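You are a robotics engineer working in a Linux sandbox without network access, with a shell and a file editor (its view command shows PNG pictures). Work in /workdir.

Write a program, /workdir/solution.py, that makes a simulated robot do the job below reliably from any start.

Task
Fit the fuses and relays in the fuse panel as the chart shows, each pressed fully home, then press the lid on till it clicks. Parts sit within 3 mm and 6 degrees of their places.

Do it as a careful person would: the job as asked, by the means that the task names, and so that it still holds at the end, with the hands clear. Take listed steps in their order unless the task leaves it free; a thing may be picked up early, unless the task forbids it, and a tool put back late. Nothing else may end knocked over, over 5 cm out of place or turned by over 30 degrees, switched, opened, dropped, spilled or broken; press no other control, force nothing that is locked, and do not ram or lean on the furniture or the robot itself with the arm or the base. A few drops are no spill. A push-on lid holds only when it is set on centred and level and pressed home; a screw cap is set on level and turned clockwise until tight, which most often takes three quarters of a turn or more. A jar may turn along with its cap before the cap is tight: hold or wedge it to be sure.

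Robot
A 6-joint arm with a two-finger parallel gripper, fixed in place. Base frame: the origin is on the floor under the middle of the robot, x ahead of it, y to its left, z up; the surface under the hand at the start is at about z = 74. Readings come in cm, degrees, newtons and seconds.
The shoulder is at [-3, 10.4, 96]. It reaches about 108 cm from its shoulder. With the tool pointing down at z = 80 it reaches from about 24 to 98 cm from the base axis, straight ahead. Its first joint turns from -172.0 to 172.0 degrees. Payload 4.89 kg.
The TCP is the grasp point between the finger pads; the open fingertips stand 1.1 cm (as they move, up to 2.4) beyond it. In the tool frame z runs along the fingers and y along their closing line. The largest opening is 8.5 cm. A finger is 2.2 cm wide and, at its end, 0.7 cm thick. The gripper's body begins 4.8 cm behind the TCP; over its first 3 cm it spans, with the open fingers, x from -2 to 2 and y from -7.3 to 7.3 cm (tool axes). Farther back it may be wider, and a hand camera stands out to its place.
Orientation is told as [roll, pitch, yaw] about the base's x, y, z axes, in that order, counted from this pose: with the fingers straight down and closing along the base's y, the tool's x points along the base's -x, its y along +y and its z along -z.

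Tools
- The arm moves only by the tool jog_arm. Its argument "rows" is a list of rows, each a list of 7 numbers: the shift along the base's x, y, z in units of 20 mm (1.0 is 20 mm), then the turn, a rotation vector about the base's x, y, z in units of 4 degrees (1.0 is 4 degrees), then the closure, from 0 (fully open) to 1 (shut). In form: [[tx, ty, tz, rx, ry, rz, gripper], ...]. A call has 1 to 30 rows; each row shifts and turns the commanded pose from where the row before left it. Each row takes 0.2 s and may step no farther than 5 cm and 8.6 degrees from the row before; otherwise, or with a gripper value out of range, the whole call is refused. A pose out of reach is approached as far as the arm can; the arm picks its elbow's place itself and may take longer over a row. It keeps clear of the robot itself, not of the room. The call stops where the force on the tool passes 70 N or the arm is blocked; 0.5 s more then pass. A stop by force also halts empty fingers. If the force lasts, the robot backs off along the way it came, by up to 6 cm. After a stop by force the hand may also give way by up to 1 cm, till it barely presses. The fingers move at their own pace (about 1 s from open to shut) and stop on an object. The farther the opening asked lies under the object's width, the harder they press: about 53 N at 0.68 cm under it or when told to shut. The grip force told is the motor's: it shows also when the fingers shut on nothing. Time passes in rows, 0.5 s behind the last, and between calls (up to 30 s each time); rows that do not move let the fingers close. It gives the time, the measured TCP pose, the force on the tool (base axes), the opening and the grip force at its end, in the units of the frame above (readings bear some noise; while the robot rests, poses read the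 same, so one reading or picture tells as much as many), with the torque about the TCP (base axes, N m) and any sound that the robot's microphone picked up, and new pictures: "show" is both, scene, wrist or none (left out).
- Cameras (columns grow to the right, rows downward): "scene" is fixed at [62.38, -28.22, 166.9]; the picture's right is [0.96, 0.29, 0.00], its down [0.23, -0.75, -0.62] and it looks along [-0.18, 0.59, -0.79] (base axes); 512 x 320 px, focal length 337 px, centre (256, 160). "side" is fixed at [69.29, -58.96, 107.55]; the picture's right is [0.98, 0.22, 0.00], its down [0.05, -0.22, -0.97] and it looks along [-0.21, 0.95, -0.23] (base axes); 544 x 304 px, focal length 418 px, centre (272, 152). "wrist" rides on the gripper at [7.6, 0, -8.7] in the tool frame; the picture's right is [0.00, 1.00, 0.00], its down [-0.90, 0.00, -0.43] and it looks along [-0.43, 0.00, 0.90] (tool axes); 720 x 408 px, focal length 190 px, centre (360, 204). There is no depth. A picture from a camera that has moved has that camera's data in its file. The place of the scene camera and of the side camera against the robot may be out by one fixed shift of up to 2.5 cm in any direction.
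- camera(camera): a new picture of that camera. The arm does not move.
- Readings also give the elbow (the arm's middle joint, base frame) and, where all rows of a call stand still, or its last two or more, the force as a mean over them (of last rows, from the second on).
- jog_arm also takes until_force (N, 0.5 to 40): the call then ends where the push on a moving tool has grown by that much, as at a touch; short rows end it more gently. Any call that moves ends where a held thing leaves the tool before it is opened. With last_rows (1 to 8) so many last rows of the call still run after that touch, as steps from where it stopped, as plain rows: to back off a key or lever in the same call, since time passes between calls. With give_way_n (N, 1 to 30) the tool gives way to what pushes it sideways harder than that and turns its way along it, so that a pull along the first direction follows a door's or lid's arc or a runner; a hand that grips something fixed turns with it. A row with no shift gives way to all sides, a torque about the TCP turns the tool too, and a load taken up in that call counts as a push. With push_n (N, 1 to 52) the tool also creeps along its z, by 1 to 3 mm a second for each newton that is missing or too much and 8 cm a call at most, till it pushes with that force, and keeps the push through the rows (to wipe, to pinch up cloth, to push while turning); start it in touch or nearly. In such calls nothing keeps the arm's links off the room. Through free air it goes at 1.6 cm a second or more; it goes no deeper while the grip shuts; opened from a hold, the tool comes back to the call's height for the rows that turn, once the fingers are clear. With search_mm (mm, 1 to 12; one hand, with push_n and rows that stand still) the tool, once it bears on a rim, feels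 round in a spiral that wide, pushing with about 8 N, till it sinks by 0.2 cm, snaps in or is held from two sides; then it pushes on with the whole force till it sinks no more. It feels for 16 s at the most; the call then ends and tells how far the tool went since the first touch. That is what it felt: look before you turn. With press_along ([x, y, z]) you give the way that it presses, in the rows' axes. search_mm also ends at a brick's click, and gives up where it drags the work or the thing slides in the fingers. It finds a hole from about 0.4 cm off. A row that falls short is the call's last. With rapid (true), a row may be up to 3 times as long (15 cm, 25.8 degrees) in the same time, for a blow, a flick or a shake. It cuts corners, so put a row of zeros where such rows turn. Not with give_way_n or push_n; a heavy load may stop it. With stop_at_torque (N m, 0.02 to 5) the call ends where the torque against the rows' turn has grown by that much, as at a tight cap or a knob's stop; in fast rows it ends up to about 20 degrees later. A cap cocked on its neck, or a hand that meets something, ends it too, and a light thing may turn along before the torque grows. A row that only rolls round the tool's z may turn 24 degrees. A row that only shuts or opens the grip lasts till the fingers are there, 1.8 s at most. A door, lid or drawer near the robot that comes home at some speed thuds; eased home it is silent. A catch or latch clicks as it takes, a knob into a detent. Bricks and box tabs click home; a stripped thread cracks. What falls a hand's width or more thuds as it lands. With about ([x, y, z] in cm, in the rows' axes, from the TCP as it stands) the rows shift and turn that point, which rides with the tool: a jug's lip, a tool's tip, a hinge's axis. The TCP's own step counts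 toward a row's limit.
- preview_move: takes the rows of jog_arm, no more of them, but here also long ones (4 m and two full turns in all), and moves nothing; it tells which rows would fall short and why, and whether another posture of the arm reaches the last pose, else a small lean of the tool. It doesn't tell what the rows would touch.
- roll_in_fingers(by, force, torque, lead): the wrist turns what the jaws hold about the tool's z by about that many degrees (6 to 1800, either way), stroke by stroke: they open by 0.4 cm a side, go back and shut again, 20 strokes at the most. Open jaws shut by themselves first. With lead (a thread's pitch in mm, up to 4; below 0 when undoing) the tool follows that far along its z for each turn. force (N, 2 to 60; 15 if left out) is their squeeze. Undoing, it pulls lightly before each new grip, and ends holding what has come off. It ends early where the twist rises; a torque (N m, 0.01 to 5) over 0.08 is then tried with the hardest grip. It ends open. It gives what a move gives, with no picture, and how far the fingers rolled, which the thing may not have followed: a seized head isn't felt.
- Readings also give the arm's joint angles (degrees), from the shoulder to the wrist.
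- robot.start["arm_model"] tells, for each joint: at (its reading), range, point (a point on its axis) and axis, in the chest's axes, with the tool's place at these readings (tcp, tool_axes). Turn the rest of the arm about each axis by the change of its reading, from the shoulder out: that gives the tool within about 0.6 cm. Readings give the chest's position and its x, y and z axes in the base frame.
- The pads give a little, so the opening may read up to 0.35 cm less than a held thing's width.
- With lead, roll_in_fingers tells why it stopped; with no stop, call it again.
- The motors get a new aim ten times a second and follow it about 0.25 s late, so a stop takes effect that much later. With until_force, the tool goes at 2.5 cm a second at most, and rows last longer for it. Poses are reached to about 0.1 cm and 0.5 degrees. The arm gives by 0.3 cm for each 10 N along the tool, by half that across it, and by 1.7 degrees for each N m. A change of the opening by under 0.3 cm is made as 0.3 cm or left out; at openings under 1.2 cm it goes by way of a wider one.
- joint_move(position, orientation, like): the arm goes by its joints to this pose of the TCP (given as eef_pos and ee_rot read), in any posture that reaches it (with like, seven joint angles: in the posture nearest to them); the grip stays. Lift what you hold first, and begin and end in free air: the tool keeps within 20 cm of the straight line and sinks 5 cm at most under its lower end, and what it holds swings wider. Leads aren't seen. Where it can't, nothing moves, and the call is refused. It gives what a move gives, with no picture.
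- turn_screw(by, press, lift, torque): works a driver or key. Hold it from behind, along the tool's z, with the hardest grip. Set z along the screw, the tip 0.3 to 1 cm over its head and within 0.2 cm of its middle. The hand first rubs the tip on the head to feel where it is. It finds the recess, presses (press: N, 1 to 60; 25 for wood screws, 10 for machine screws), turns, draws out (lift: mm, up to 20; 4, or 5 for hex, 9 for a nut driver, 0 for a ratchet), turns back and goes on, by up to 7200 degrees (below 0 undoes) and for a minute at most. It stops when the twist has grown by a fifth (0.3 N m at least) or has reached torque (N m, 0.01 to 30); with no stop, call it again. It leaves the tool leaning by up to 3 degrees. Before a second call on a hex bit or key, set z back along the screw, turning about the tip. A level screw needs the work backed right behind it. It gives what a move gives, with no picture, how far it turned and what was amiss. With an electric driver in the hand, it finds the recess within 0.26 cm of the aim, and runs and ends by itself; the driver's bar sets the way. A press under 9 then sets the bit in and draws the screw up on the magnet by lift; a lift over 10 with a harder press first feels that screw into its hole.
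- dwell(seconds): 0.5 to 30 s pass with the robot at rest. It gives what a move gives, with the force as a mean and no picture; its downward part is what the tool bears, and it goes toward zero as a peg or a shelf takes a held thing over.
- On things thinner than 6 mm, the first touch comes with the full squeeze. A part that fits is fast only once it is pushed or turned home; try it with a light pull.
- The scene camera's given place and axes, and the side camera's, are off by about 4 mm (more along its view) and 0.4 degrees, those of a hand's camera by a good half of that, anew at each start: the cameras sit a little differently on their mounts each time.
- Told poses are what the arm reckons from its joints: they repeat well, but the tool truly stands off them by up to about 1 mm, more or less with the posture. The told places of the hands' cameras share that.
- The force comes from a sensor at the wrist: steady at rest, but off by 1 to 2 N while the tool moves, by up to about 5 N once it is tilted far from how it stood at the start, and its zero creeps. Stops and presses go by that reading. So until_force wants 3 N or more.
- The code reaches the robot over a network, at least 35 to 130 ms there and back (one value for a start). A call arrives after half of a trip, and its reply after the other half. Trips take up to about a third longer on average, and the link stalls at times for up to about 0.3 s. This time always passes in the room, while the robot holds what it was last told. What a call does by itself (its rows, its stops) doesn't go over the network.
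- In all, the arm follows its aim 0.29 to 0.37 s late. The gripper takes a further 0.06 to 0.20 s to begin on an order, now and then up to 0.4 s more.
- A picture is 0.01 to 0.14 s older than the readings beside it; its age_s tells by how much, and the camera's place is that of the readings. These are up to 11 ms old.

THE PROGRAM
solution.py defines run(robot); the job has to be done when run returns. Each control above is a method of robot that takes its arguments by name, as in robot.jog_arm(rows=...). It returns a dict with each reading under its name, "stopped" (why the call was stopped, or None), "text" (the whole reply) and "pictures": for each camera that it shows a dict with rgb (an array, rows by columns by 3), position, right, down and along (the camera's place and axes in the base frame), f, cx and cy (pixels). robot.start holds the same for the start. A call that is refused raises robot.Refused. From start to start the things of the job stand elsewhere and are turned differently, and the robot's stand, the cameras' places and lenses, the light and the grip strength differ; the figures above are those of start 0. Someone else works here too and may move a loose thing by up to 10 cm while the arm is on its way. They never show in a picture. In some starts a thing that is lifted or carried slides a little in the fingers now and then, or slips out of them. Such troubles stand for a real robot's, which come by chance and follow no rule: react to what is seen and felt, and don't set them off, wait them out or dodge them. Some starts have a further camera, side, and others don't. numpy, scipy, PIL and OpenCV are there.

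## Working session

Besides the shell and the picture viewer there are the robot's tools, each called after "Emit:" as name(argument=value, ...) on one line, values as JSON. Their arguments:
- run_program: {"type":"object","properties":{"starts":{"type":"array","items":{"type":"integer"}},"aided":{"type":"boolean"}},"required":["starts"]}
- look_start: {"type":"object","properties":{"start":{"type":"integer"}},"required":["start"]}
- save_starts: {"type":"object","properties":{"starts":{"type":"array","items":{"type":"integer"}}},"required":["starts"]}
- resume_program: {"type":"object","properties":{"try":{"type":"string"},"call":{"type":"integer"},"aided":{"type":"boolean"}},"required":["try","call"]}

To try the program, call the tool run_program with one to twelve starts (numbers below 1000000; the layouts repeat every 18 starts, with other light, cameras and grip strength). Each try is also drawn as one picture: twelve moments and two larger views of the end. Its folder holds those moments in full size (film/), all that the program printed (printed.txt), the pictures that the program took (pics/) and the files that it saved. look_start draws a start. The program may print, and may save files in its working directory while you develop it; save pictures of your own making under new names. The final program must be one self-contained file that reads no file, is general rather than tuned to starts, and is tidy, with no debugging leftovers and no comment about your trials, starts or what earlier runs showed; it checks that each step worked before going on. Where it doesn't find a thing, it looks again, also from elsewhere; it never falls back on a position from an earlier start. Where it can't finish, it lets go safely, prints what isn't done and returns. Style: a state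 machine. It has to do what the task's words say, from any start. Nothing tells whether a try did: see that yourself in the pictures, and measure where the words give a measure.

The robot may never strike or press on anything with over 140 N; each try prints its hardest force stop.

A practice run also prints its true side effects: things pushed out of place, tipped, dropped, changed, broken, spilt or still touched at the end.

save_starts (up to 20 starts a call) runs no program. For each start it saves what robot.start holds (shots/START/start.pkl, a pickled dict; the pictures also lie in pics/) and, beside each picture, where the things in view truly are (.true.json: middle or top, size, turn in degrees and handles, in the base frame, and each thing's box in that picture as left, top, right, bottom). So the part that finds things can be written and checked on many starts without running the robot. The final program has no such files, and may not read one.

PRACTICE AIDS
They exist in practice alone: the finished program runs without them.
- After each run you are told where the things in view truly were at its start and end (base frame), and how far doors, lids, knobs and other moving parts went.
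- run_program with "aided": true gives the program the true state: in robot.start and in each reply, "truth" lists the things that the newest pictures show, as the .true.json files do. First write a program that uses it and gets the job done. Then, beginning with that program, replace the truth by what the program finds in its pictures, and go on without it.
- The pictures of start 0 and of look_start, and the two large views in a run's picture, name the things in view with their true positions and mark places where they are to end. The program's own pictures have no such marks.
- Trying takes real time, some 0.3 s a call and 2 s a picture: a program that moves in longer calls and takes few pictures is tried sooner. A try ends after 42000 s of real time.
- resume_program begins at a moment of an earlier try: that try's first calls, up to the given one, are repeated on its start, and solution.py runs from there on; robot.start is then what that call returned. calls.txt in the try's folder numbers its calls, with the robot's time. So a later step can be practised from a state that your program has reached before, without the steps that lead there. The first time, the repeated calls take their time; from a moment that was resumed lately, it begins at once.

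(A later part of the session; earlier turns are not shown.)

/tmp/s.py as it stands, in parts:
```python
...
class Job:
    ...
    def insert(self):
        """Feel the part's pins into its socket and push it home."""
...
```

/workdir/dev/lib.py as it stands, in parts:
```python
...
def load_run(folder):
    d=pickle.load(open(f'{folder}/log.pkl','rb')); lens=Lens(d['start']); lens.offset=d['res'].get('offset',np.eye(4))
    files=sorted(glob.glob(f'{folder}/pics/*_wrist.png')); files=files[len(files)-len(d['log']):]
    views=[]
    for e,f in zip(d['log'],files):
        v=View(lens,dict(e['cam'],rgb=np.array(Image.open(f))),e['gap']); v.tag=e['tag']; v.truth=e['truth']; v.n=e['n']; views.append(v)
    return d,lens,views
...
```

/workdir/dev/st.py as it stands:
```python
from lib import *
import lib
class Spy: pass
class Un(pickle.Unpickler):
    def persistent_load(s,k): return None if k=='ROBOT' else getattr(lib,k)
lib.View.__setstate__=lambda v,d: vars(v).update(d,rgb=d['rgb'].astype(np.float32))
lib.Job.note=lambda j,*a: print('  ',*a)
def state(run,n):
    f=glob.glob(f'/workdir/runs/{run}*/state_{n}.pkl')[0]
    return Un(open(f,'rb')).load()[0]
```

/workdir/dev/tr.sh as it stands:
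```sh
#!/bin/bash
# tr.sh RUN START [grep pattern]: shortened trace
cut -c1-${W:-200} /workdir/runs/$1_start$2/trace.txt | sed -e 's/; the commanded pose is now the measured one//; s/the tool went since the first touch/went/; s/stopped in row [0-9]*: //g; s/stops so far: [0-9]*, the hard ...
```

Emit:
run_program(starts=[26,13,29,16,17,36,19,20,21,23,44,31], aided=true)

```text
start 26: the program ran to its end; ended at 2463 s after 1003 calls; force stops 0; side effects: none; picture: runs/015_start26/film.png
truly, at the start (base frame, cm): black relay middle [81.5, 39.5, 75.4], turned -80.0 degrees; brown relay middle [59.9, 26.5, 75.4], turned -35.0 degrees; purple relay middle [54.0, 42.2, 75.4], turned 54.0 degrees; white relay middle [44.1, 39.7, 75.4], turned 51.0 degrees; orange fuse middle [88.7, 5.5, 74.4], turned 17.0 degrees; green fuse middle [108.1, 24.6, 74.4], turned -178.0 degrees; blue fuse middle [80.2, 12.2, 74.5], turned -109.0 degrees; yellow fuse middle [94.1, 29.0, 74.4], turned -80.0 degrees; red fuse middle [89.2, 36.8, 74.4], turned 148.0 degrees; green fuse middle [62.4, 20.7, 74.4], turned 40.0 degrees; yellow fuse middle [97.7, 23.3, 74.5], turned 81.0 degrees; red fuse middle [84.1, 26.1, 74.4], turned 130.0 degrees; yellow fuse middle [97.9, 9.6, 74.4], turned -96.0 degrees; orange fuse middle [75.6, 3.6, 74.4], turned 52.0 degrees; green fuse middle [71.0, 19.6, 74.4], turned 167.0 degrees; blue fuse middle [72.4, 5.3, 74.4], turned 178.0 degrees
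truly, at the end (base frame, cm): black relay middle [81.5, 39.5, 75.4], turned -80.0 degrees; brown relay middle [71.3, 40.5, 79.1], turned -45.0 degrees; purple relay middle [75.1, 36.7, 79.1], turned -45.0 degrees; white relay middle [79.0, 32.9, 79.1], turned -45.0 degrees; orange fuse middle [63.6, 41.7, 78.9], turned -45.0 degrees; green fuse middle [76.4, 29.0, 78.9], turned -45.0 degrees; blue fuse middle [73.8, 26.5, 78.9], turned -45.0 degrees; yellow fuse middle [61.1, 39.2, 78.9], turned -45.0 degrees; red fuse middle [73.8, 31.6, 78.9], turned -45.0 degrees; green fuse middle [66.2, 39.2, 78.9], turned -45.0 degrees; yellow fuse middle [66.2, 34.1, 78.9], turned -45.0 degrees; red fuse middle [63.6, 36.6, 78.9], turned -45.0 degrees; yellow fuse middle [71.3, 34.1, 78.9], turned -45.0 degrees; orange fuse middle [68.7, 31.5, 78.9], turned -45.0 degrees; green fuse middle [71.3, 29.0, 78.9], turned -45.0 degrees; blue fuse middle [68.7, 36.6, 78.9], turned -45.0 degrees
Not finished: not all parts were found. The lid is not on. Not fitted: white relay.
calls 1003 pics 275 wall 2165 cpu 252

start 13: the program ran to its end; ended at 2237 s after 913 calls; force stops 0; side effects: none; picture: runs/015_start13/film.png
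truly, at the start (base frame, cm): black relay middle [41.8, 33.8, 75.4], turned 139.0 degrees; brown relay middle [39.5, 47.0, 75.4], turned -50.0 degrees; purple relay middle [31.1, 35.7, 75.4], turned 136.0 degrees; white relay middle [27.0, 53.5, 75.4], turned 4.0 degrees; orange fuse middle [47.1, 30.9, 74.4], turned -173.0 degrees; green fuse middle [55.3, 24.4, 74.4], turned -138.0 degrees; blue fuse middle [68.6, 18.5, 74.9], turned -55.0 degrees; yellow fuse middle [75.1, 37.7, 74.4], turned -110.0 degrees; red fuse middle [65.1, 9.4, 74.4], turned -26.0 degrees; green fuse middle [70.6, 35.1, 74.7], turned 71.0 degrees; yellow fuse middle [89.5, 26.4, 74.4], turned 147.0 degrees; red fuse middle [54.4, 31.9, 74.4], turned 19.0 degrees; yellow fuse middle [77.7, 15.4, 74.4], turned 62.0 degrees; orange fuse middle [69.2, 49.2, 74.4], turned 170.0 degrees; green fuse middle [71.7, 43.9, 74.4], turned 95.0 degrees; blue fuse middle [62.2, 54.5, 74.4], turned 89.0 degrees
truly, at the end (base frame, cm): black relay middle [53.4, 51.4, 79.1], turned -45.0 degrees; brown relay middle [57.2, 47.6, 79.2], turned -45.0 degrees; purple relay middle [61.0, 43.8, 79.1], turned -45.0 degrees; white relay middle [64.9, 40.0, 79.2], turned -45.0 degrees; orange fuse middle [49.5, 48.8, 78.9], turned -45.0 degrees; green fuse middle [62.2, 36.0, 78.9], turned 135.0 degrees; blue fuse middle [54.6, 43.7, 78.9], turned 135.0 degrees; yellow fuse middle [46.9, 46.3, 78.9], turned -45.0 degrees; red fuse middle [59.7, 38.6, 78.9], turned 135.0 degrees; green fuse middle [57.1, 36.1, 78.9], turned -45.0 degrees; yellow fuse middle [57.1, 41.2, 78.9], turned -45.0 degrees; red fuse middle [49.5, 43.7, 78.9], turned 135.0 degrees; yellow fuse middle [52.1, 41.1, 78.9], turned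 135.0 degrees; orange fuse middle [54.6, 38.6, 78.9], turned 135.0 degrees; green fuse middle [52.0, 46.3, 78.9], turned 135.0 degrees; fuse panel lid middle [56.6, 43.1, 79.9], turned -45.0 degrees
All fuses and relays are in their sockets and the lid is on.
calls 913 pics 199 wall 1961 cpu 139

start 29: the program ran to its end; ended at 1981 s after 821 calls; force stops 0; side effects: none; picture: runs/015_start29/film.png
truly, at the start (base frame, cm): black relay middle [61.1, 56.8, 75.4], turned 116.0 degrees; brown relay middle [32.7, 41.3, 75.4], turned 25.0 degrees; purple relay middle [32.3, 49.3, 75.4], turned -149.0 degrees; white relay middle [52.7, 39.5, 76.0], turned 109.0 degrees; orange fuse middle [71.6, -0.2, 74.4], turned 25.0 degrees; green fuse middle [52.1, 27.8, 74.4], turned -128.0 degrees; blue fuse middle [78.6, 36.5, 74.4], turned -102.0 degrees; yellow fuse middle [85.5, 26.3, 74.5], turned 19.0 degrees; red fuse middle [84.2, 33.2, 74.4], turned -78.0 degrees; green fuse middle [105.1, 17.3, 74.4], turned 62.0 degrees; yellow fuse middle [102.5, 6.3, 74.4], turned 127.0 degrees; red fuse middle [95.6, 16.0, 74.5], turned 40.0 degrees; yellow fuse middle [63.6, 17.8, 74.4], turned 163.0 degrees; orange fuse middle [72.2, 43.1, 74.4], turned 117.0 degrees; green fuse middle [92.1, 21.4, 74.7], turned -171.0 degrees; blue fuse middle [79.9, -1.8, 74.4], turned 154.0 degrees
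truly, at the end (base frame, cm): black relay middle [64.0, 40.8, 79.1], turned -45.0 degrees; brown relay middle [67.8, 37.0, 79.1], turned -45.0 degrees; purple relay middle [71.6, 33.2, 79.1], turned -45.0 degrees; white relay middle [75.4, 29.3, 79.2], turned -45.0 degrees; orange fuse middle [60.1, 38.2, 78.9], turned -45.0 degrees; green fuse middle [67.8, 25.4, 78.9], turned -45.0 degrees; blue fuse middle [70.3, 22.9, 78.9], turned -45.0 degrees; yellow fuse middle [57.6, 35.6, 78.9], turned -45.0 degrees; red fuse middle [60.1, 33.1, 78.9], turned -45.0 degrees; green fuse middle [72.8, 25.5, 78.9], turned -45.0 degrees; yellow fuse middle [67.7, 30.6, 78.9], turned -45.0 degrees; red fuse middle [70.3, 28.0, 78.9], turned -45.0 degrees; yellow fuse middle [62.6, 30.6, 78.9], turned -45.0 degrees; green fuse middle [62.6, 35.6, 78.9], turned -45.0 degrees; blue fuse middle [65.2, 33.1, 78.9], turned -45.0 degrees; fuse panel lid middle [67.2, 32.5, 79.9], turned -45.0 degrees
All fuses and relays are in their sockets and the lid is on.
calls 821 pics 181 wall 1756 cpu 133

start 16: the program ran to its end; ended at 2099 s after 850 calls; force stops 0; side effects: none; picture: runs/015_start16/film.png
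truly, at the start (base frame, cm): black relay middle [48.6, 23.5, 75.4], turned 41.0 degrees; brown relay middle [53.3, 49.5, 75.4], turned -22.0 degrees; purple relay middle [36.3, 37.4, 75.4], turned -103.0 degrees; white relay middle [29.3, 64.2, 75.4], turned -102.0 degrees; orange fuse middle [58.2, 11.0, 74.4], turned -82.0 degrees; green fuse middle [59.9, 17.8, 74.4], turned 148.0 degrees; blue fuse middle [62.5, 6.5, 74.4], turned 56.0 degrees; yellow fuse middle [66.8, 12.5, 74.8], turned -178.0 degrees; red fuse middle [74.9, 5.0, 74.9], turned -75.0 degrees; green fuse middle [82.1, -6.4, 74.4], turned 15.0 degrees; yellow fuse middle [68.5, 2.3, 74.4], turned -9.0 degrees; red fuse middle [93.0, 6.1, 74.4], turned -156.0 degrees; yellow fuse middle [71.7, 14.5, 74.7], turned 176.0 degrees; orange fuse middle [75.9, 32.8, 74.4], turned -36.0 degrees; green fuse middle [84.0, 20.8, 74.8], turned -61.0 degrees; blue fuse middle [81.0, 29.2, 74.4], turned -156.0 degrees
truly, at the end (base frame, cm): black relay middle [60.5, 37.3, 79.1], turned -45.0 degrees; brown relay middle [64.2, 33.5, 79.2], turned -45.0 degrees; purple relay middle [68.1, 29.7, 79.1], turned -45.0 degrees; white relay middle [71.9, 25.8, 79.1], turned -45.0 degrees; orange fuse middle [56.5, 34.7, 78.9], turned -45.0 degrees; green fuse middle [64.2, 21.9, 78.9], turned 135.0 degrees; blue fuse middle [61.7, 29.6, 78.9], turned 135.0 degrees; yellow fuse middle [54.0, 32.1, 78.9], turned 135.0 degrees; red fuse middle [56.5, 29.6, 78.9], turned -45.0 degrees; green fuse middle [69.3, 21.9, 78.9], turned -45.0 degrees; yellow fuse middle [64.2, 27.0, 78.9], turned 135.0 degrees; red fuse middle [66.8, 24.5, 78.9], turned -45.0 degrees; yellow fuse middle [59.1, 27.0, 78.9], turned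 -45.0 degrees; orange fuse middle [61.7, 24.5, 78.9], turned -45.0 degrees; green fuse middle [59.1, 32.1, 78.9], turned 135.0 degrees; blue fuse middle [66.8, 19.4, 78.9], turned 135.0 degrees
All fuses and relays are in their sockets and the lid is on.
calls 850 pics 191 wall 1865 cpu 143

start 17: the program ran to its end; ended at 2145 s after 883 calls; force stops 0; side effects: none; picture: runs/015_start17/film.png
truly, at the start (base frame, cm): black relay middle [12.4, 44.0, 75.4], turned 114.0 degrees; brown relay middle [40.1, 26.4, 75.4], turned -88.0 degrees; purple relay middle [12.6, 61.4, 75.4], turned 178.0 degrees; white relay middle [28.2, 37.6, 75.4], turned -156.0 degrees; orange fuse middle [81.4, 16.8, 74.4], turned 67.0 degrees; green fuse middle [63.1, 36.7, 74.4], turned -115.0 degrees; blue fuse middle [57.9, 4.7, 74.4], turned -172.0 degrees; yellow fuse middle [77.1, 19.8, 74.9], turned 47.0 degrees; red fuse middle [58.1, 44.3, 74.4], turned 42.0 degrees; green fuse middle [48.6, 13.9, 74.4], turned 65.0 degrees; yellow fuse middle [58.8, 21.9, 74.4], turned -155.0 degrees; red fuse middle [69.5, 32.8, 74.4], turned 8.0 degrees; yellow fuse middle [65.6, 7.5, 74.8], turned 58.0 degrees; orange fuse middle [72.5, 3.8, 74.4], turned -75.0 degrees; green fuse middle [41.4, 16.5, 74.4], turned 23.0 degrees; blue fuse middle [52.2, 19.1, 74.4], turned -18.0 degrees
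truly, at the end (base frame, cm): black relay middle [46.3, 44.3, 79.1], turned -45.0 degrees; brown relay middle [50.2, 40.6, 79.2], turned -45.0 degrees; purple relay middle [54.0, 36.7, 79.1], turned -45.0 degrees; white relay middle [57.8, 32.9, 79.1], turned -45.0 degrees; orange fuse middle [47.5, 31.6, 78.9], turned 135.0 degrees; green fuse middle [50.1, 29.0, 78.9], turned 135.0 degrees; blue fuse middle [47.5, 36.6, 78.9], turned 135.0 degrees; red fuse middle [42.4, 36.7, 78.9], turned -45.0 degrees; green fuse middle [45.0, 39.2, 78.9], turned 135.0 degrees; red fuse middle [52.6, 31.6, 78.9], turned -45.0 degrees; yellow fuse middle [50.1, 34.1, 78.9], turned 135.0 degrees; orange fuse middle [42.4, 41.7, 78.9], turned 135.0 degrees; green fuse middle [55.2, 29.0, 78.9], turned 135.0 degrees; blue fuse middle [52.6, 26.4, 78.9], turned -45.0 degrees; fuse panel lid middle [49.5, 36.1, 79.9], turned -45.0 degrees; chart middle [76.4, 48.5, 87.3], turned -38.0 degrees
All fuses and relays are in their sockets and the lid is on.
calls 883 pics 201 wall 1904 cpu 160

start 36: the program ran to its end; ended at 2018 s after 851 calls; force stops 0; side effects: none; picture: runs/015_start36/film.png
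truly, at the start (base frame, cm): black relay middle [17.3, 53.8, 75.4], turned 133.0 degrees; brown relay middle [35.3, 46.4, 75.7], turned -135.0 degrees; purple relay middle [26.9, 41.4, 75.4], turned 84.0 degrees; white relay middle [20.1, 70.4, 75.4], turned 176.0 degrees; orange fuse middle [54.1, 53.8, 74.4], turned 18.0 degrees; green fuse middle [80.8, 25.1, 74.7], turned 104.0 degrees; blue fuse middle [41.7, 16.0, 74.4], turned 151.0 degrees; yellow fuse middle [51.4, 17.0, 74.4], turned -61.0 degrees; red fuse middle [88.2, 26.2, 74.4], turned 39.0 degrees; green fuse middle [43.4, 35.6, 74.4], turned 18.0 degrees; yellow fuse middle [77.8, 30.9, 74.4], turned -134.0 degrees; red fuse middle [63.8, 29.1, 74.8], turned 45.0 degrees; yellow fuse middle [71.2, 32.5, 74.5], turned -132.0 degrees; orange fuse middle [66.4, 13.2, 74.7], turned 9.0 degrees; green fuse middle [79.2, 12.6, 74.4], turned -103.0 degrees; blue fuse middle [80.2, 9.6, 74.4], turned 77.0 degrees
truly, at the end (base frame, cm): black relay middle [49.8, 47.9, 79.1], turned -45.0 degrees; brown relay middle [53.7, 44.1, 79.1], turned -45.0 degrees; purple relay middle [57.5, 40.3, 79.1], turned -45.0 degrees; white relay middle [61.3, 36.4, 79.1], turned -45.0 degrees; orange fuse middle [51.1, 35.1, 78.9], turned -45.0 degrees; green fuse middle [48.5, 42.7, 78.9], turned -45.0 degrees; blue fuse middle [56.2, 30.0, 78.9], turned -45.0 degrees; yellow fuse middle [53.6, 37.6, 78.9], turned 135.0 degrees; red fuse middle [56.1, 35.1, 78.9], turned 135.0 degrees; green fuse middle [53.6, 32.5, 78.9], turned -45.0 degrees; yellow fuse middle [48.5, 37.6, 78.9], turned -45.0 degrees; orange fuse middle [46.0, 45.2, 78.9], turned 135.0 degrees; fuse panel lid middle [53.0, 39.6, 79.9], turned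 -45.0 degrees; chart middle [73.2, 59.7, 87.3], turned -55.0 degrees
All fuses and relays are in their sockets and the lid is on.
calls 851 pics 190 wall 1787 cpu 148

start 19: the program ran to its end; ended at 2555 s after 1101 calls; force stops 1, the hardest at 70 N; side effects: none; picture: runs/015_start19/film.png
truly, at the start (base frame, cm): black relay middle [52.8, 47.2, 75.4], turned -5.0 degrees; brown relay middle [35.4, 21.7, 75.4], turned -78.0 degrees; purple relay middle [25.5, 55.7, 75.7], turned 105.0 degrees; white relay middle [30.5, 29.6, 75.4], turned 134.0 degrees; orange fuse middle [81.0, 22.5, 74.4], turned -148.0 degrees; green fuse middle [60.3, -3.3, 74.4], turned -16.0 degrees; blue fuse middle [78.4, 19.3, 74.8], turned -137.0 degrees; yellow fuse middle [87.8, 18.4, 74.4], turned 126.0 degrees; red fuse middle [67.5, -2.0, 74.4], turned -81.0 degrees; green fuse middle [84.0, 5.2, 74.4], turned -46.0 degrees; yellow fuse middle [66.5, 16.9, 74.7], turned 31.0 degrees; red fuse middle [42.7, 25.8, 74.4], turned 168.0 degrees; yellow fuse middle [74.8, 28.8, 74.4], turned -131.0 degrees; orange fuse middle [51.6, 5.3, 74.4], turned 38.0 degrees; green fuse middle [55.7, 14.0, 74.4], turned -85.0 degrees; blue fuse middle [46.6, 18.2, 74.4], turned 44.0 degrees
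truly, at the end (base frame, cm): black relay middle [23.6, 41.6, 75.4], turned 67.0 degrees; brown relay middle [57.2, 33.5, 79.1], turned -45.0 degrees; purple relay middle [61.0, 29.6, 79.1], turned -45.0 degrees; white relay middle [64.8, 25.7, 79.3], turned -45.0 degrees; orange fuse middle [54.6, 24.5, 78.9], turned -45.0 degrees; green fuse middle [52.1, 32.1, 78.9], turned 135.0 degrees; blue fuse middle [54.6, 29.6, 78.9], turned 135.0 degrees; yellow fuse middle [57.1, 27.0, 78.9], turned -45.0 degrees; red fuse middle [59.7, 24.5, 78.9], turned -45.0 degrees; green fuse middle [62.2, 22.0, 78.9], turned -45.0 degrees; yellow fuse middle [47.0, 32.1, 78.9], turned -45.0 degrees; red fuse middle [49.5, 29.6, 78.9], turned -45.0 degrees; yellow fuse middle [52.0, 27.0, 78.9], turned -45.0 degrees; orange fuse middle [49.5, 34.7, 78.9], turned -45.0 degrees; green fuse middle [57.2, 21.9, 78.9], turned 135.0 degrees; blue fuse middle [59.7, 19.4, 78.9], turned -45.0 degrees
Not finished: some parts could not be fitted. The lid is not on. Not fitted: black relay.
calls 1101 pics 246 wall 2218 cpu 207

start 20: the program ran to its end; ended at 1847 s after 778 calls; force stops 0; side effects: none; picture: runs/015_start20/film.png
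truly, at the start (base frame, cm): black relay middle [60.1, 59.9, 75.4], turned 33.0 degrees; brown relay middle [27.4, 46.9, 75.4], turned -61.0 degrees; purple relay middle [46.0, 30.0, 75.4], turned 176.0 degrees; white relay middle [43.5, 51.9, 76.1], turned -9.0 degrees; orange fuse middle [77.0, 40.1, 74.4], turned 120.0 degrees; green fuse middle [71.9, 46.5, 74.4], turned 126.0 degrees; blue fuse middle [91.7, 28.7, 74.4], turned 75.0 degrees; yellow fuse middle [64.0, 16.0, 74.4], turned 106.0 degrees; red fuse middle [62.3, 53.1, 74.4], turned 53.0 degrees; green fuse middle [60.2, 10.9, 74.4], turned -145.0 degrees; yellow fuse middle [45.3, 22.2, 74.4], turned 118.0 degrees; red fuse middle [55.7, 26.0, 74.4], turned 56.0 degrees; yellow fuse middle [75.5, 8.2, 74.4], turned 125.0 degrees; orange fuse middle [88.5, 16.6, 74.4], turned 158.0 degrees; green fuse middle [84.8, 32.8, 74.4], turned -136.0 degrees; blue fuse middle [73.6, 14.9, 74.7], turned -15.0 degrees
truly, at the end (base frame, cm): black relay middle [53.4, 51.4, 79.1], turned -45.0 degrees; brown relay middle [57.2, 47.6, 79.2], turned -44.0 degrees; purple relay middle [61.0, 43.8, 79.2], turned -45.0 degrees; white relay middle [64.8, 39.9, 79.2], turned -45.0 degrees; orange fuse middle [54.6, 38.6, 78.9], turned 135.0 degrees; green fuse middle [57.1, 36.1, 78.9], turned 135.0 degrees; blue fuse middle [54.6, 43.7, 78.9], turned -45.0 degrees; yellow fuse middle [47.0, 46.2, 78.9], turned 135.0 degrees; red fuse middle [49.5, 43.7, 78.9], turned 135.0 degrees; green fuse middle [62.2, 36.1, 78.9], turned -45.0 degrees; yellow fuse middle [52.0, 41.2, 78.9], turned 135.0 degrees; red fuse middle [59.7, 38.6, 78.9], turned 135.0 degrees; yellow fuse middle [57.2, 41.1, 78.9], turned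 135.0 degrees; orange fuse middle [49.5, 48.8, 78.9], turned 135.0 degrees; green fuse middle [52.0, 46.2, 78.9], turned -45.0 degrees; blue fuse middle [59.7, 33.5, 78.9], turned -45.0 degrees
All fuses and relays are in their sockets and the lid is on.
calls 778 pics 169 wall 1628 cpu 122

start 21: the program ran to its end; ended at 2163 s after 876 calls; force stops 0; side effects: none; picture: runs/015_start21/film.png
truly, at the start (base frame, cm): black relay middle [73.3, 45.8, 75.4], turned -53.0 degrees; brown relay middle [40.8, 44.3, 75.4], turned -31.0 degrees; purple relay middle [41.7, 28.1, 75.4], turned 87.0 degrees; white relay middle [47.1, 21.1, 75.4], turned 32.0 degrees; orange fuse middle [91.7, 21.5, 74.8], turned 104.0 degrees; green fuse middle [62.9, 16.2, 74.4], turned 63.0 degrees; blue fuse middle [85.2, -1.8, 74.4], turned 140.0 degrees; yellow fuse middle [76.3, 18.0, 74.4], turned 176.0 degrees; red fuse middle [101.3, 22.2, 74.4], turned -154.0 degrees; green fuse middle [81.1, 39.1, 74.4], turned 15.0 degrees; yellow fuse middle [95.7, 13.4, 74.4], turned 44.0 degrees; red fuse middle [71.8, 8.8, 74.4], turned 177.0 degrees; yellow fuse middle [50.4, 28.0, 74.4], turned -134.0 degrees; orange fuse middle [87.7, 32.5, 74.4], turned -112.0 degrees; green fuse middle [59.4, 20.3, 74.4], turned 50.0 degrees; blue fuse middle [76.1, 11.6, 74.9], turned -48.0 degrees
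truly, at the end (base frame, cm): black relay middle [64.0, 40.8, 79.1], turned -45.0 degrees; brown relay middle [67.8, 37.0, 79.1], turned -45.0 degrees; purple relay middle [71.6, 33.2, 79.1], turned -45.0 degrees; white relay middle [75.5, 29.3, 79.2], turned -45.0 degrees; orange fuse middle [60.1, 38.2, 78.9], turned -45.0 degrees; green fuse middle [72.8, 25.5, 78.9], turned -45.0 degrees; blue fuse middle [65.2, 33.1, 78.9], turned -45.0 degrees; yellow fuse middle [67.8, 30.5, 78.9], turned -45.0 degrees; red fuse middle [70.3, 28.0, 78.9], turned -45.0 degrees; green fuse middle [67.8, 25.5, 78.9], turned -45.0 degrees; yellow fuse middle [62.7, 30.5, 78.9], turned -45.0 degrees; red fuse middle [60.1, 33.1, 78.9], turned -45.0 degrees; yellow fuse middle [57.6, 35.6, 78.9], turned -45.0 degrees; orange fuse middle [65.2, 28.0, 78.9], turned -45.0 degrees; green fuse middle [62.7, 35.6, 78.9], turned -45.0 degrees; blue fuse middle [70.3, 22.9, 78.9], turned -45.0 degrees
All fuses and relays are in their sockets and the lid is on.
calls 876 pics 192 wall 1964 cpu 154

start 23: the program ran to its end; ended at 2103 s after 841 calls; force stops 1, the hardest at 70 N; side effects: none; picture: runs/015_start23/film.png
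truly, at the start (base frame, cm): black relay middle [45.8, 19.5, 75.4], turned 8.0 degrees; brown relay middle [27.0, 27.6, 75.4], turned -63.0 degrees; purple relay middle [50.6, 42.8, 75.4], turned 62.0 degrees; white relay middle [35.1, 29.3, 75.4], turned 44.0 degrees; orange fuse middle [77.3, 25.1, 74.4], turned -99.0 degrees; green fuse middle [82.8, 19.4, 74.4], turned -136.0 degrees; blue fuse middle [87.5, 14.6, 74.4], turned 71.0 degrees; yellow fuse middle [68.7, -2.1, 74.4], turned -35.0 degrees; red fuse middle [61.8, 5.3, 74.4], turned -176.0 degrees; green fuse middle [51.6, 17.4, 74.4], turned -33.0 degrees; yellow fuse middle [74.6, 31.1, 74.4], turned -72.0 degrees; red fuse middle [69.3, 13.0, 75.1], turned -143.0 degrees; yellow fuse middle [75.2, -9.8, 74.4], turned 80.0 degrees; orange fuse middle [63.6, 39.5, 74.4], turned -132.0 degrees; green fuse middle [92.7, 12.7, 74.4], turned 143.0 degrees; blue fuse middle [68.9, 36.5, 74.4], turned 177.0 degrees
truly, at the end (base frame, cm): black relay middle [57.0, 33.8, 79.2], turned -45.0 degrees; brown relay middle [60.8, 29.9, 79.2], turned -45.0 degrees; purple relay middle [64.6, 26.1, 79.2], turned -45.0 degrees; white relay middle [68.4, 22.3, 79.2], turned -45.0 degrees; orange fuse middle [58.1, 20.9, 78.9], turned -45.0 degrees; green fuse middle [55.6, 28.6, 78.9], turned -45.0 degrees; blue fuse middle [58.1, 26.0, 78.9], turned 135.0 degrees; yellow fuse middle [55.6, 23.5, 78.9], turned 135.0 degrees; red fuse middle [63.2, 20.9, 78.9], turned -45.0 degrees; green fuse middle [60.7, 18.4, 78.9], turned 135.0 degrees; yellow fuse middle [50.5, 28.6, 78.9], turned -45.0 degrees; yellow fuse middle [60.7, 23.5, 78.9], turned 135.0 degrees; orange fuse middle [53.0, 31.1, 78.9], turned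 135.0 degrees; green fuse middle [65.8, 18.4, 78.9], turned -45.0 degrees; blue fuse middle [63.2, 15.8, 78.9], turned 135.0 degrees; fuse panel lid middle [60.1, 25.5, 79.9], turned -45.0 degrees
All fuses and relays are in their sockets and the lid is on.
calls 841 pics 183 wall 1839 cpu 145

start 44: the program ran to its end; ended at 72 s after 29 calls; force stops 0; side effects: none; picture: runs/015_start44/film.png
truly, at the start (base frame, cm): black relay middle [81.5, 39.5, 75.4], turned -80.0 degrees; brown relay middle [59.9, 26.5, 75.4], turned -35.0 degrees; purple relay middle [54.0, 42.2, 75.4], turned 54.0 degrees; white relay middle [44.1, 39.7, 75.4], turned 51.0 degrees; orange fuse middle [88.7, 5.5, 74.4], turned 17.0 degrees; green fuse middle [108.1, 24.6, 74.4], turned -178.0 degrees; blue fuse middle [80.2, 12.2, 74.5], turned -109.0 degrees; yellow fuse middle [94.1, 29.0, 74.4], turned -80.0 degrees; red fuse middle [89.2, 36.8, 74.4], turned 148.0 degrees; green fuse middle [62.4, 20.7, 74.4], turned 40.0 degrees; yellow fuse middle [97.7, 23.3, 74.5], turned 81.0 degrees; red fuse middle [84.1, 26.1, 74.4], turned 130.0 degrees; yellow fuse middle [97.9, 9.6, 74.4], turned -96.0 degrees; orange fuse middle [75.6, 3.6, 74.4], turned 52.0 degrees; green fuse middle [71.0, 19.6, 74.4], turned 167.0 degrees; blue fuse middle [72.4, 5.3, 74.4], turned 178.0 degrees
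truly, at the end (base frame, cm): black relay middle [81.5, 39.5, 75.4], turned -80.0 degrees; brown relay middle [59.9, 26.5, 75.4], turned -35.0 degrees; purple relay middle [54.0, 42.2, 75.4], turned 54.0 degrees; white relay middle [44.1, 39.7, 75.4], turned 51.0 degrees; orange fuse middle [88.7, 5.5, 74.4], turned 17.0 degrees; green fuse middle [108.1, 24.6, 74.4], turned -178.0 degrees; blue fuse middle [80.2, 12.2, 74.5], turned -109.0 degrees; yellow fuse middle [94.1, 29.0, 74.4], turned -80.0 degrees; red fuse middle [89.2, 36.8, 74.4], turned 148.0 degrees; green fuse middle [62.4, 20.7, 74.4], turned 40.0 degrees; yellow fuse middle [97.7, 23.3, 74.5], turned 81.0 degrees; red fuse middle [84.1, 26.1, 74.4], turned 130.0 degrees; yellow fuse middle [97.9, 9.6, 74.4], turned -96.0 degrees; orange fuse middle [75.6, 3.6, 74.4], turned 52.0 degrees; green fuse middle [71.0, 19.6, 74.4], turned 167.0 degrees; blue fuse middle [72.4, 5.3, 74.4], turned 178.0 degrees
Not finished: the chart could not be read. The lid is not on. Not fitted: unread fuse, unread fuse, unread fuse, unread fuse, unread fuse, unread fuse, unread fuse, unread fuse, unread fuse, unread fuse, unread fuse, unread fuse, unread relay, unread relay, unread relay, unread relay.
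calls 29 pics 14 wall 104 cpu 18

start 31: the program ran to its end; ended at 2424 s after 984 calls; force stops 0; side effects: none; picture: runs/015_start31/film.png
truly, at the start (base frame, cm): black relay middle [41.8, 33.8, 75.4], turned 139.0 degrees; brown relay middle [39.5, 47.0, 75.4], turned -50.0 degrees; purple relay middle [31.1, 35.7, 75.4], turned 136.0 degrees; white relay middle [27.0, 53.5, 75.4], turned 4.0 degrees; orange fuse middle [47.1, 30.9, 74.4], turned -173.0 degrees; green fuse middle [55.3, 24.4, 74.4], turned -138.0 degrees; blue fuse middle [68.6, 18.5, 74.9], turned -54.0 degrees; yellow fuse middle [75.0, 37.7, 74.4], turned -110.0 degrees; red fuse middle [65.1, 9.4, 74.4], turned -26.0 degrees; green fuse middle [70.6, 35.1, 74.7], turned 71.0 degrees; yellow fuse middle [89.5, 26.4, 74.4], turned 147.0 degrees; red fuse middle [54.4, 31.9, 74.4], turned 19.0 degrees; yellow fuse middle [77.7, 15.4, 74.4], turned 62.0 degrees; orange fuse middle [69.2, 49.2, 74.4], turned 170.0 degrees; green fuse middle [71.7, 43.9, 74.4], turned 95.0 degrees; blue fuse middle [62.2, 54.5, 74.4], turned 89.0 degrees
truly, at the end (base frame, cm): black relay middle [53.4, 51.4, 79.1], turned -45.0 degrees; brown relay middle [57.2, 47.6, 79.2], turned -45.0 degrees; purple relay middle [61.0, 43.8, 79.1], turned -45.0 degrees; white relay middle [64.9, 40.0, 79.2], turned -45.0 degrees; orange fuse middle [49.5, 48.8, 78.9], turned -45.0 degrees; green fuse middle [62.2, 36.1, 78.9], turned 135.0 degrees; blue fuse middle [54.6, 43.7, 78.9], turned -45.0 degrees; yellow fuse middle [47.0, 46.2, 78.9], turned 135.0 degrees; red fuse middle [59.7, 38.6, 78.9], turned -45.0 degrees; green fuse middle [57.1, 36.1, 78.9], turned 135.0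 degrees; yellow fuse middle [57.1, 41.2, 78.9], turned 135.0 degrees; red fuse middle [49.5, 43.7, 78.9], turned 135.0 degrees; yellow fuse middle [52.0, 41.2, 78.9], turned 135.0 degrees; orange fuse middle [54.6, 38.6, 78.9], turned 135.0 degrees; green fuse middle [52.0, 46.3, 78.9], turned 135.0 degrees; blue fuse middle [59.7, 33.5, 78.9], turned -45.0 degrees
All fuses and relays are in their sockets and the lid is on.
calls 984 pics 223 wall 2135 cpu 159
```

```bash
cd /workdir && python3 dev/sum.py 015; dev/tr.sh 015 44; echo; dev/tr.sh 015 26 | head -40
```

```text
015_start13 survey:1 inspect:45 take:45 lay:13 stand:20 insert:16 confirm:16 check_panel:1 find_lid:1 set_lid:1 {'green fuse': (1, 4), 'blue fuse': (1, 4), 'orange fuse': (1, 4)}
015_start16 survey:1 inspect:42 take:42 lay:9 !stopped in row 18: the:1 dropped:3 search:3 stand:17 insert:16 confirm:16 !stopped in row 14: the:1 pressed:1 !stopped in row 11: the:1 check_panel:1 find_lid:1 set_lid:1 {'green fuse': (1, 4)}
015_start17 survey:1 inspect:46 take:45 lay:10 stand:17 insert:16 confirm:16 !stopped in row 11: the:1 dropped:1 search:2 put_back:1 pressed:1 check_panel:1 find_lid:1 set_lid:1 {'white relay': (1, 5), 'yellow fuse': (1, 4)}
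015_start19 survey:1 inspect:58 take:58 lay:25 stand:17 insert:16 confirm:15 !stopped in row 7: the:2 dropped:3 search:3 !stopped in row 9: the:1 pressed:1 {'black relay': (0, 18), 'red fuse': (1, 4), 'green fuse': (1, 5)}
015_start20 survey:1 inspect:39 take:39 lay:8 stand:15 insert:16 confirm:16 pressed:2 check_panel:1 find_lid:1 set_lid:1 {}
015_start21 survey:1 inspect:46 take:46 stand:16 insert:16 confirm:16 lay:8 pressed:1 drag:1 check_panel:1 find_lid:1 set_lid:1 {'yellow fuse': (6, 8)}
015_start23 survey:1 inspect:43 take:43 lay:11 stand:16 insert:16 confirm:16 pressed:2 check_panel:1 find_lid:1 set_lid:1 {}
015_start26 read_chart:2 survey:7 inspect:55 take:46 stand:15 insert:15 confirm:15 lay:6 search:9 drag:3 {'green fuse': (4, 3), 'white relay': (3, 2)}
015_start29 survey:1 inspect:42 take:41 lay:9 stand:15 insert:16 confirm:16 search:1 check_panel:1 find_lid:1 set_lid:1 {}
015_start31 survey:1 inspect:49 take:49 lay:13 stand:20 insert:17 !stopped in row 6: the:1 dropped:5 search:5 confirm:16 pressed:1 !stopped in row 18: the:1 !stopped in row 15: the:1 put_back:1 !stopped in row 9: the:1 !stopped in row 20: the:1 check_panel:1 find_lid:1 set_lid:1 {'green fuse': (2, 4), 'blue fuse': (2, 5), 'yellow fuse': (1, 4), 'red fuse': (4, 5)}
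015_start36 survey:1 inspect:43 take:43 lay:9 stand:17 insert:17 confirm:16 !stopped in row 12: the:1 dropped:2 search:2 pressed:1 !stopped in row 14: the:1 check_panel:1 find_lid:1 set_lid:1 {}
015_start44 read_chart:5 {}
0 pic 0 t 0 overview
 overview 0.62 0.57
 lid 0.27 0.27 [5.64 -3.54 -0.62]
6 pic 3 t 9.8 calibrate
 calibrated 74.05 [0.82, 0.74, 0.76, 0.85, 0.72, 0.81, 0.76]
20 pic 10 t 45.2 read_chart
22 pic 11 t 62.3 read_chart
24 pic 12 t 64.8 read_chart
26 pic 13 t 67.6 read_chart
28 pic 14 t 71.0 read_chart
28 pic 14 t 71.0 finish

0 pic 0 t 0 overview
 overview 0.64 0.61
 lid 0.65 0.61 [-26.71 22.43 0.18]
6 pic 3 t 11.3 calibrate
 calibrated 74.01 [0.79, 0.72, 0.73, 0.84, 0.71, 0.84, 0.76]
20 pic 10 t 46.6 read_chart
22 pic 11 t 63.6 read_chart
24 pic 12 t 66.1 survey
 lid 0.77 0.73 [-26.31 22.42 0.03]
 found white relay 0.37 [-21. 36.]
40 pic 20 t 94.0 choose
40 pic 20 t 94.0 inspect purple relay set 0 mv 0
 refit 2 0.95 0.94 [-16.01 -8.1 1.4 ] [0.17 -0.99 -0. ]
44 pic 22 t 122.6 take purple relay set 0 mv 0
 refit 3 0.91 0.85 [-16. -8.1 1.39] [0.17 -0.99 -0. ]
 grasp stand 0 4.0 1.14 50.01
51 pic 23 t 138.5 stand purple relay set 0 mv 1
 hold [-0.04 0.01 0.09] [-0. -0. 0.02] 0.78 2.8
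 call 55 touch [-0.3 0.5 2.2]
58 pic 24 t 154.0 choose
58 pic 24 t 154.0 inspect purple relay set 0 mv 1
 refit 2 0.87 0.91 [-12. -15.01 2.45] [0. -0. 1.]
62 pic 26 t 164.0 take purple relay set 0 mv 1
 key 2.26
 refit 3 0.89 0.91 [-12.01 -15.01 2.45] [0. -0. 1.]
 key 2.19
 grasp insert 0 4.0 1.79 0.0
69 pic 27 t 180.2 insert purple relay set 0 mv 2
 hold [0.01 0. 0.02] [-0.01 -0.05 0. ] 0.84 2.8
 line up [0. -0.03 0. ] 0.81
 call 74 touch [0. -0.8 -0.1]
 touch [0.06 0.12 1.01]
 mark 74
 call 75 went: [-0.02, 0.06, -0.46] | SANK [1.59 0.65 9.
 sought [0.03 0.13 0.47] [1.59 0.65 9.34] 
 call 76 heard: snap [-8.5 -3.5 33.9]
 pushed [0.07 0.14 0.01] [-8.5 -3.5 33.9] heard: snap
78 pic 28 t 211.9 confirm purple relay set 0 mv 2
 seated purple relay 0.92 0.01
81 pic 29 t 219.5 choose
```

```bash
cd /workdir && grep -h "overview \|calibrated" runs/015_*/trace.txt | grep -v "pic"; dev/tr.sh 015 26 | grep -A7 "white relay\|black relay\|survey" | cut -c1-150 | head -230
```

```text
    overview 0.78 0.81
    calibrated 74.05 [0.86, 0.76, 0.77, 0.84, 0.72, 0.84, 0.75]
    overview 0.66 0.71
    calibrated 74.07 [0.85, 0.76, 0.77, 0.87, 0.74, 0.77, 0.74]
    overview 0.66 0.81
    calibrated 74.06 [0.82, 0.75, 0.81, 0.86, 0.73, 0.79, 0.74]
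    overview 0.85 0.86
    calibrated 74.02 [0.83, 0.73, 0.74, 0.84, 0.79, 0.81, 0.83]
    overview 0.74 0.65
    calibrated 73.91 [0.84, 0.76, 0.76, 0.83, 0.73, 0.83, 0.76]
    overview 0.84 0.87
    calibrated 74.07 [0.86, 0.79, 0.75, 0.85, 0.78, 0.73, 0.77]
    overview 0.8 0.85
    calibrated 74.04 [0.83, 0.7, 0.75, 0.83, 0.73, 0.79, 0.76]
    overview 0.64 0.61
    calibrated 74.01 [0.79, 0.72, 0.73, 0.84, 0.71, 0.84, 0.76]
    overview 0.59 0.66
    calibrated 73.98 [0.83, 0.69, 0.65, 0.85, 0.71, 0.81, 0.79]
    overview 0.7 0.61
    calibrated 74.06 [0.82, 0.72, 0.75, 0.84, 0.77, 0.81, 0.74]
    overview 0.68 0.83
    calibrated 74.04 [0.85, 0.79, 0.75, 0.85, 0.68, 0.68, 0.79]
    overview 0.62 0.57
    calibrated 74.05 [0.82, 0.74, 0.76, 0.85, 0.72, 0.81, 0.76]
24 pic 12 t 66.1 survey
 lid 0.77 0.73 [-26.31 22.42 0.03]
 found white relay 0.37 [-21. 36.]
40 pic 20 t 94.0 choose
40 pic 20 t 94.0 inspect purple relay set 0 mv 0
 refit 2 0.95 0.94 [-16.01 -8.1 1.4 ] [0.17 -0.99 -0. ]
44 pic 22 t 122.6 take purple relay set 0 mv 0
 refit 3 0.91 0.85 [-16. -8.1 1.39] [0.17 -0.99 -0. ]
 grasp stand 0 4.0 1.14 50.01
51 pic 23 t 138.5 stand purple relay set 0 mv 1
--
429 pic 101 t 1071.6 inspect white relay set 0 mv 0
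 refit 2 0.92 0.93 [-21.27 -16.83 1.4 ] [0.12 -0.99 -0. ]
433 pic 103 t 1079.3 take white relay set 0 mv 0
 refit 3 0.86 0.76 [-21.27 -16.83 1.4 ] [0.12 -0.99 -0. ]
 grasp stand 0 4.0 1.15 50.01
440 pic 104 t 1094.7 stand white relay set 0 mv 1
 hold [0.04 0.01 0.05] [-0.02 -0. 0.04] 0.97 2.8
446 pic 105 t 1109.2 choose
446 pic 105 t 1109.2 inspect white relay set 0 mv 1
 refit 2 1.01 1.01 [-22.09 -15.06 2.45] [0. -0. 1.]
450 pic 107 t 1119.4 take white relay set 0 mv 1
 key 2.6
 refit 3 1.02 1.05 [-22.1 -15.06 2.45] [0. -0. 1.]
 key 2.73
 grasp insert 0 4.0 1.79 0.01
457 pic 108 t 1134.6 insert white relay set 0 mv 2
 hold [0.04 0. 0.07] [-0.01 -0.08 0. ] 1.01 2.8
 line up [-0.05 -0.08 -0.09] 0.82
 call 462 touch [0.2 -1.3 0.6]
 touch [0.02 0. 1.21]
 mark 462
 call 463 went: [0.23, 0.05, -0.66] | SANK [-0.3 -1.84 
 sought [0.1 0.17 0.56] [-0.3 -1.84 9.33] 
--
466 pic 109 t 1159.0 confirm white relay set 0 mv 2
 seated white relay 1.03 0.12
469 pic 110 t 1167.2 choose
469 pic 110 t 1167.2 inspect yellow fuse set 0 mv 0
 refit 1 1.0 1.0 [28.63 10.42 0.44] [0.81 0.58 -0. ]
471 pic 111 t 1170.5 take yellow fuse set 0 mv 0
 refit 2 0.98 0.94 [28.63 10.41 0.44] [0.81 0.58 -0. ]
 grasp lay 0 4.12 0.45 10.0
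478 pic 112 t 1184.0 lay yellow fuse set 0 mv 1
--
692 pic 153 t 1701.9 inspect white relay set 0 mv 0
 refit 2 0.27 0.2 [-22.28 35.74 2.68] [-0.49 -0.28 0.82]
696 pic 155 t 1710.8 search white relay set 0 mv 0
 search 0.64 [-34.16 24.78 7.11]
702 pic 158 t 1724.8 choose
702 pic 158 t 1724.8 inspect white relay set 1 mv 0
 refit 2 0.47 0.31 [-33.27 24.91 2.04] [-0.96 -0.21 -0.21]
706 pic 160 t 1734.2 search white relay set 1 mv 0
 search 0.24 [-32.58 38.55 2.7 ]
 search 0.23 [-33.51 33.88 5.31]
 search 0.0 [-22.85 31.58 1.41]
712 pic 163 t 1747.1 choose
712 pic 163 t 1747.1 survey white relay set 2 mv 0
 lid 0.83 0.79 [-26.29 22.39 0.05]
 found white relay 0.54 [-31. 34.]
732 pic 173 t 1783.3 choose
732 pic 173 t 1783.3 inspect white relay set 0 mv 0
 refit 2 0.44 0.61 [-31.47 35.4 4.27] [0. 0.61 0.79]
736 pic 175 t 1799.3 search white relay set 0 mv 0
 search 0.32 [-32.92 33.33 1.42]
 search 0.24 [-31.38 38.59 2.45]
 search 0.03 [-34.08 25.69 6.6 ]
 search -0.04 [-33.36 22.36 6.21]
742 pic 178 t 1812.2 choose
742 pic 178 t 1812.2 survey white relay set 1 mv 0
 lid 0.82 0.79 [-26.3 22.43 0.04]
 found white relay 0.47 [-21. 38.]
762 pic 188 t 1848.6 choose
762 pic 188 t 1848.6 inspect white relay set 0 mv 0
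 refit 2 0.24 0.21 [-22.7 36.23 2.4 ] [-0.37 -0.58 0.72]
766 pic 190 t 1870.5 search white relay set 0 mv 0
 search 0.59 [-35.26 26.6 7.39]
772 pic 193 t 1884.0 choose
772 pic 193 t 1884.0 inspect white relay set 1 mv 0
 refit 2 0.01 0.06 [-34.56 25.98 2.01] [-0.74 -0.67 0. ]
776 pic 195 t 1894.1 search white relay set 1 mv 0
 search 0.3 [-33.21 37.88 2.49]
 search 0.2 [-33.34 34.45 5.24]
782 pic 198 t 1904.8 choose
782 pic 198 t 1904.8 inspect green fuse set 3 mv 0
 refit 2 0.94 0.95 [37.06 11.72 0.43] [-0.73 0.68 0. ]
786 pic 200 t 1917.3 take green fuse set 3 mv 0
786 pic 200 t 1917.3 drag green fuse set 4 mv 0
--
853 pic 213 t 2086.7 survey green fuse set 4 mv 3
 lid 0.77 0.73 [-26.3 22.41 0.04]
 found white relay 0.41 [2. 4.]
873 pic 223 t 2121.9 choose
873 pic 223 t 2121.9 inspect white relay set 0 mv 0
 refit 2 0.5 0.49 [2.7 3.59 5.67] [-0. 0. -1.]
877 pic 225 t 2142.9 take white relay set 0 mv 0
 refit 3 0.48 0.44 [2.7 3.59 5.66] [-0. 0. -1.]
879 pic 226 t 2149.6 choose
879 pic 226 t 2149.6 inspect white relay set 1 mv 0
 refit 2 0.58 0.53 [2.49 3.35 3.66] [0. -0. 1.]
883 pic 228 t 2159.3 take white relay set 1 mv 0
 key 0.15
 refit 3 0.6 0.59 [2.5 3.37 3.63] [0. -0. 1.]
 key 0.15
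 grasp stand 0 4.0 -0.15 0.0
 call 890 touch [4.3 -1.4 0. ]
892 pic 229 t 2187.6 choose
892 pic 229 t 2187.6 inspect white relay set 2 mv 1
 refit 2 0.54 0.48 [2.56 3.42 3.48] [0. -0. 1.]
896 pic 231 t 2193.6 take white relay set 2 mv 1
 key 0.17
 refit 3 0.57 0.55 [2.41 3.44 3.47] [0. -0. 1.]
 key 0.05
 refit 3 0.57 0.57 [2.63 3.58 5.66] [0. -0. 1.]
 key 2.1
 refit 3 0.56 0.5 [2.81 3.7 4.79] [0. -0. 1.]
 key 0.48
--
908 pic 234 t 2230.8 inspect white relay set 3 mv 2
 refit 2 0.53 0.28 [2.62 3.53 4.31] [-0.03 -0.99 0.12]
912 pic 236 t 2239.4 search white relay set 3 mv 2
 search 0.43 [7.37 5.3 2.99]
 search 0.39 [6.85 4.3 2.03]
 search 0.25 [6.09 7.83 1.5 ]
 search 0.24 [-14.8 5.43 2.46]
918 pic 239 t 2252.4 choose
918 pic 239 t 2252.4 survey white relay set 4 mv 2
 lid 0.82 0.79 [-26.29 22.38 0.06]
 found white relay 0.53 [-7. 3.]
938 pic 249 t 2290.3 choose
938 pic 249 t 2290.3 inspect white relay set 0 mv 0
 refit 2 0.44 0.37 [-7.77 3.13 3.37] [0. -1. -0.]
942 pic 251 t 2311.4 search white relay set 0 mv 0
 search 0.31 [11.18 -3.68 3. ]
 search 0.29 [11.56 -4.68 5.55]
 search 0.19 [6.11 7.53 1.64]
 search 0.13 [-33.78 3.02 1.41]
948 pic 254 t 2324.5 choose
948 pic 254 t 2324.5 survey white relay set 1 mv 0
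 lid 0.8 0.77 [-26.3 22.45 0.01]
 found white relay 0.48 [7. 4.]
968 pic 264 t 2361.2 choose
968 pic 264 t 2361.2 inspect white relay set 0 mv 0
 refit 2 0.56 0.53 [7.99 3.74 4.12] [0.23 -0.01 0.97]
972 pic 266 t 2384.0 take white relay set 0 mv 0
 key 0.06
 refit 3 0.56 0.49 [8. 3.74 3.94] [0.18 -0. 0.98]
 key 0.14
 grasp stand 1 4.0 1.62 0.5
980 pic 267 t 2407.2 choose
980 pic 267 t 2407.2 inspect white relay set 1 mv 1
 refit 2 0.55 0.57 [8.11 4.66 4.11] [-0.05 -0.37 0.93]
984 pic 269 t 2416.4 take white relay set 1 mv 1
 key 0.27
 refit 3 0.56 0.47 [8.14 4.65 4.14] [-0.06 -0.37 0.93]
 key 0.16
 grasp stand 0 4.0 1.72 12.03
992 pic 270 t 2439.4 choose
992 pic 270 t 2439.4 inspect white relay set 2 mv 2
 refit 2 0.46 -0.0 [7.64 3.79 3.11] [0. -0. 1.]
996 pic 272 t 2445.8 search white relay set 2 mv 2
 search 0.4 [7.33 5.21 2.88]
 search 0.34 [-13.06 8.04 2.55]
 search 0.27 [-15.14 7.5 2.03]
 search 0.23 [6.19 7.9 1.4 ]
1002 pic 275 t 2458.6 choose
1002 pic 275 t 2458.6 survey white relay set 3 mv 2
1002 pic 275 t 2458.6 finish white relay set 3 mv 2
```

```bash
cd /workdir/dev && sed -n 30,60p lib.py; cat > /tmp/t.py <<'E'
import sys; sys.path.insert(0,'/workdir/dev')
from st import *
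ims=[]
for run,pics in (('015_start44',(1,2,3,11,12,13,14)),('015_start26',(11,12))):
    R=load_run(run)
    print(type(R), len(R))
E
OMP_NUM_THREADS=1 python3 /tmp/t.py; cat t_cal.py
```

```text
    rows.append(row)
    H=sum(max(i.shape[0] for i in r)+2 for r in rows); out=np.full((H,W+4,3),255,np.uint8);y=0
    for r in rows:
        x=0
        for i in r: out[y:y+i.shape[0],x:x+i.shape[1]]=i;x+=i.shape[1]+2
        y+=max(i.shape[0] for i in r)+2
    cv2.imwrite(name,out)
def xyyaw(T): return np.r_[T[:3,3],bearing(T[:3,0])]
from PIL import Image
def load_run(folder):
    d=pickle.load(open(f'{folder}/log.pkl','rb')); lens=Lens(d['start']); lens.offset=d['res'].get('offset',np.eye(4))
    files=sorted(glob.glob(f'{folder}/pics/*_wrist.png')); files=files[len(files)-len(d['log']):]
    views=[]
    for e,f in zip(d['log'],files):
        v=View(lens,dict(e['cam'],rgb=np.array(Image.open(f))),e['gap']); v.tag=e['tag']; v.truth=e['truth']; v.n=e['n']; views.append(v)
    return d,lens,views
def true_pose(t):
    sh=FUSE if 'fuse' in t['name'] else RELAY
    return sh,shift(*t['centre'])@turn(Z,t['yaw']-(90 if sh is RELAY else 0))@turn(X,t['tilt'])@shift(z=-(sh.size[2]-sh.pin_length)/2)
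from lib import *
import multiprocessing as mp
cv2.setNumThreads(1)
def load(r):
    d=pickle.load(open(f'{r}/log.pkl','rb')); lens=Lens(d['start'])
    files=sorted(glob.glob(f'{r}/pics/*_wrist.png')); files=files[len(files)-len(d['log']):]
    V=[View(lens,dict(e['cam'],rgb=np.array(Image.open(f))),e['gap']) for e,f in list(zip(d['log'],files))[:10]]
    return d,lens,V
def one(r):
    d,lens,V=load(r); t=time.time()
    foot=Kinematics(d['start']).base*(1,1,0)+74*Z
    p=find_panel(V[:3],foot+apply(turn(Z,25),(62,0,0))); t1=time.time(); ch=find_chart(V[:3],p.pose)
    P=calibrate(lens,V[3:],p.pose); o=lens.offset
    cross_=abs(PANEL.ways[:,1])>.9
    f=fit_edges(PANEL,P,V[3:],(0.01,)*6,reaches=())
    per=[fit_edges(PANEL,P,[v],(0.001,)*6,reaches=()).firmness() for v in V[3:]]
    return f"{r[-11:]} ov {p.support():.2f} {p.firmness():.2f} {apply(inverse(P),p.pose[:3,3])} -> {xyyaw(P)} off {o[:3,3]} sup {f.support():.2f} {f.firmness():.2f} chart {ch.support():.2f} {ch.firmness():.2f} min {min(per):.2f} t {t1-t:.1f} {time.time()-t1:.1f}"
def work(rs,q): q.put([one(r) for r in rs])
if __name__=='__main__':
  R=sorted(sum([glob.glob(f'/workdir/runs/{a}') for a in sys.argv[1:] or ['01[34]_start*']],[]))
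  q=mp.Queue(); ps=[mp.Process(target=work,args=(R[k::2],q)) for k in (0,1)]; [p.start() for p in ps]
  print('\n'.join(sorted(q.get()+q.get())))Traceback (most recent call last):
  File "/tmp/t.py", line 5, in <module>
    R=load_run(run)
  File "/workdir/dev/lib.py", line 40, in load_run
    d=pickle.load(open(f'{folder}/log.pkl','rb')); lens=Lens(d['start']); lens.offset=d['res'].get('offset',np.eye(4))
                  ~~~~^^^^^^^^^^^^^^^^^^^^^^^^^^
FileNotFoundError: [Errno 2] No such file or directory: '015_start44/log.pkl'
```

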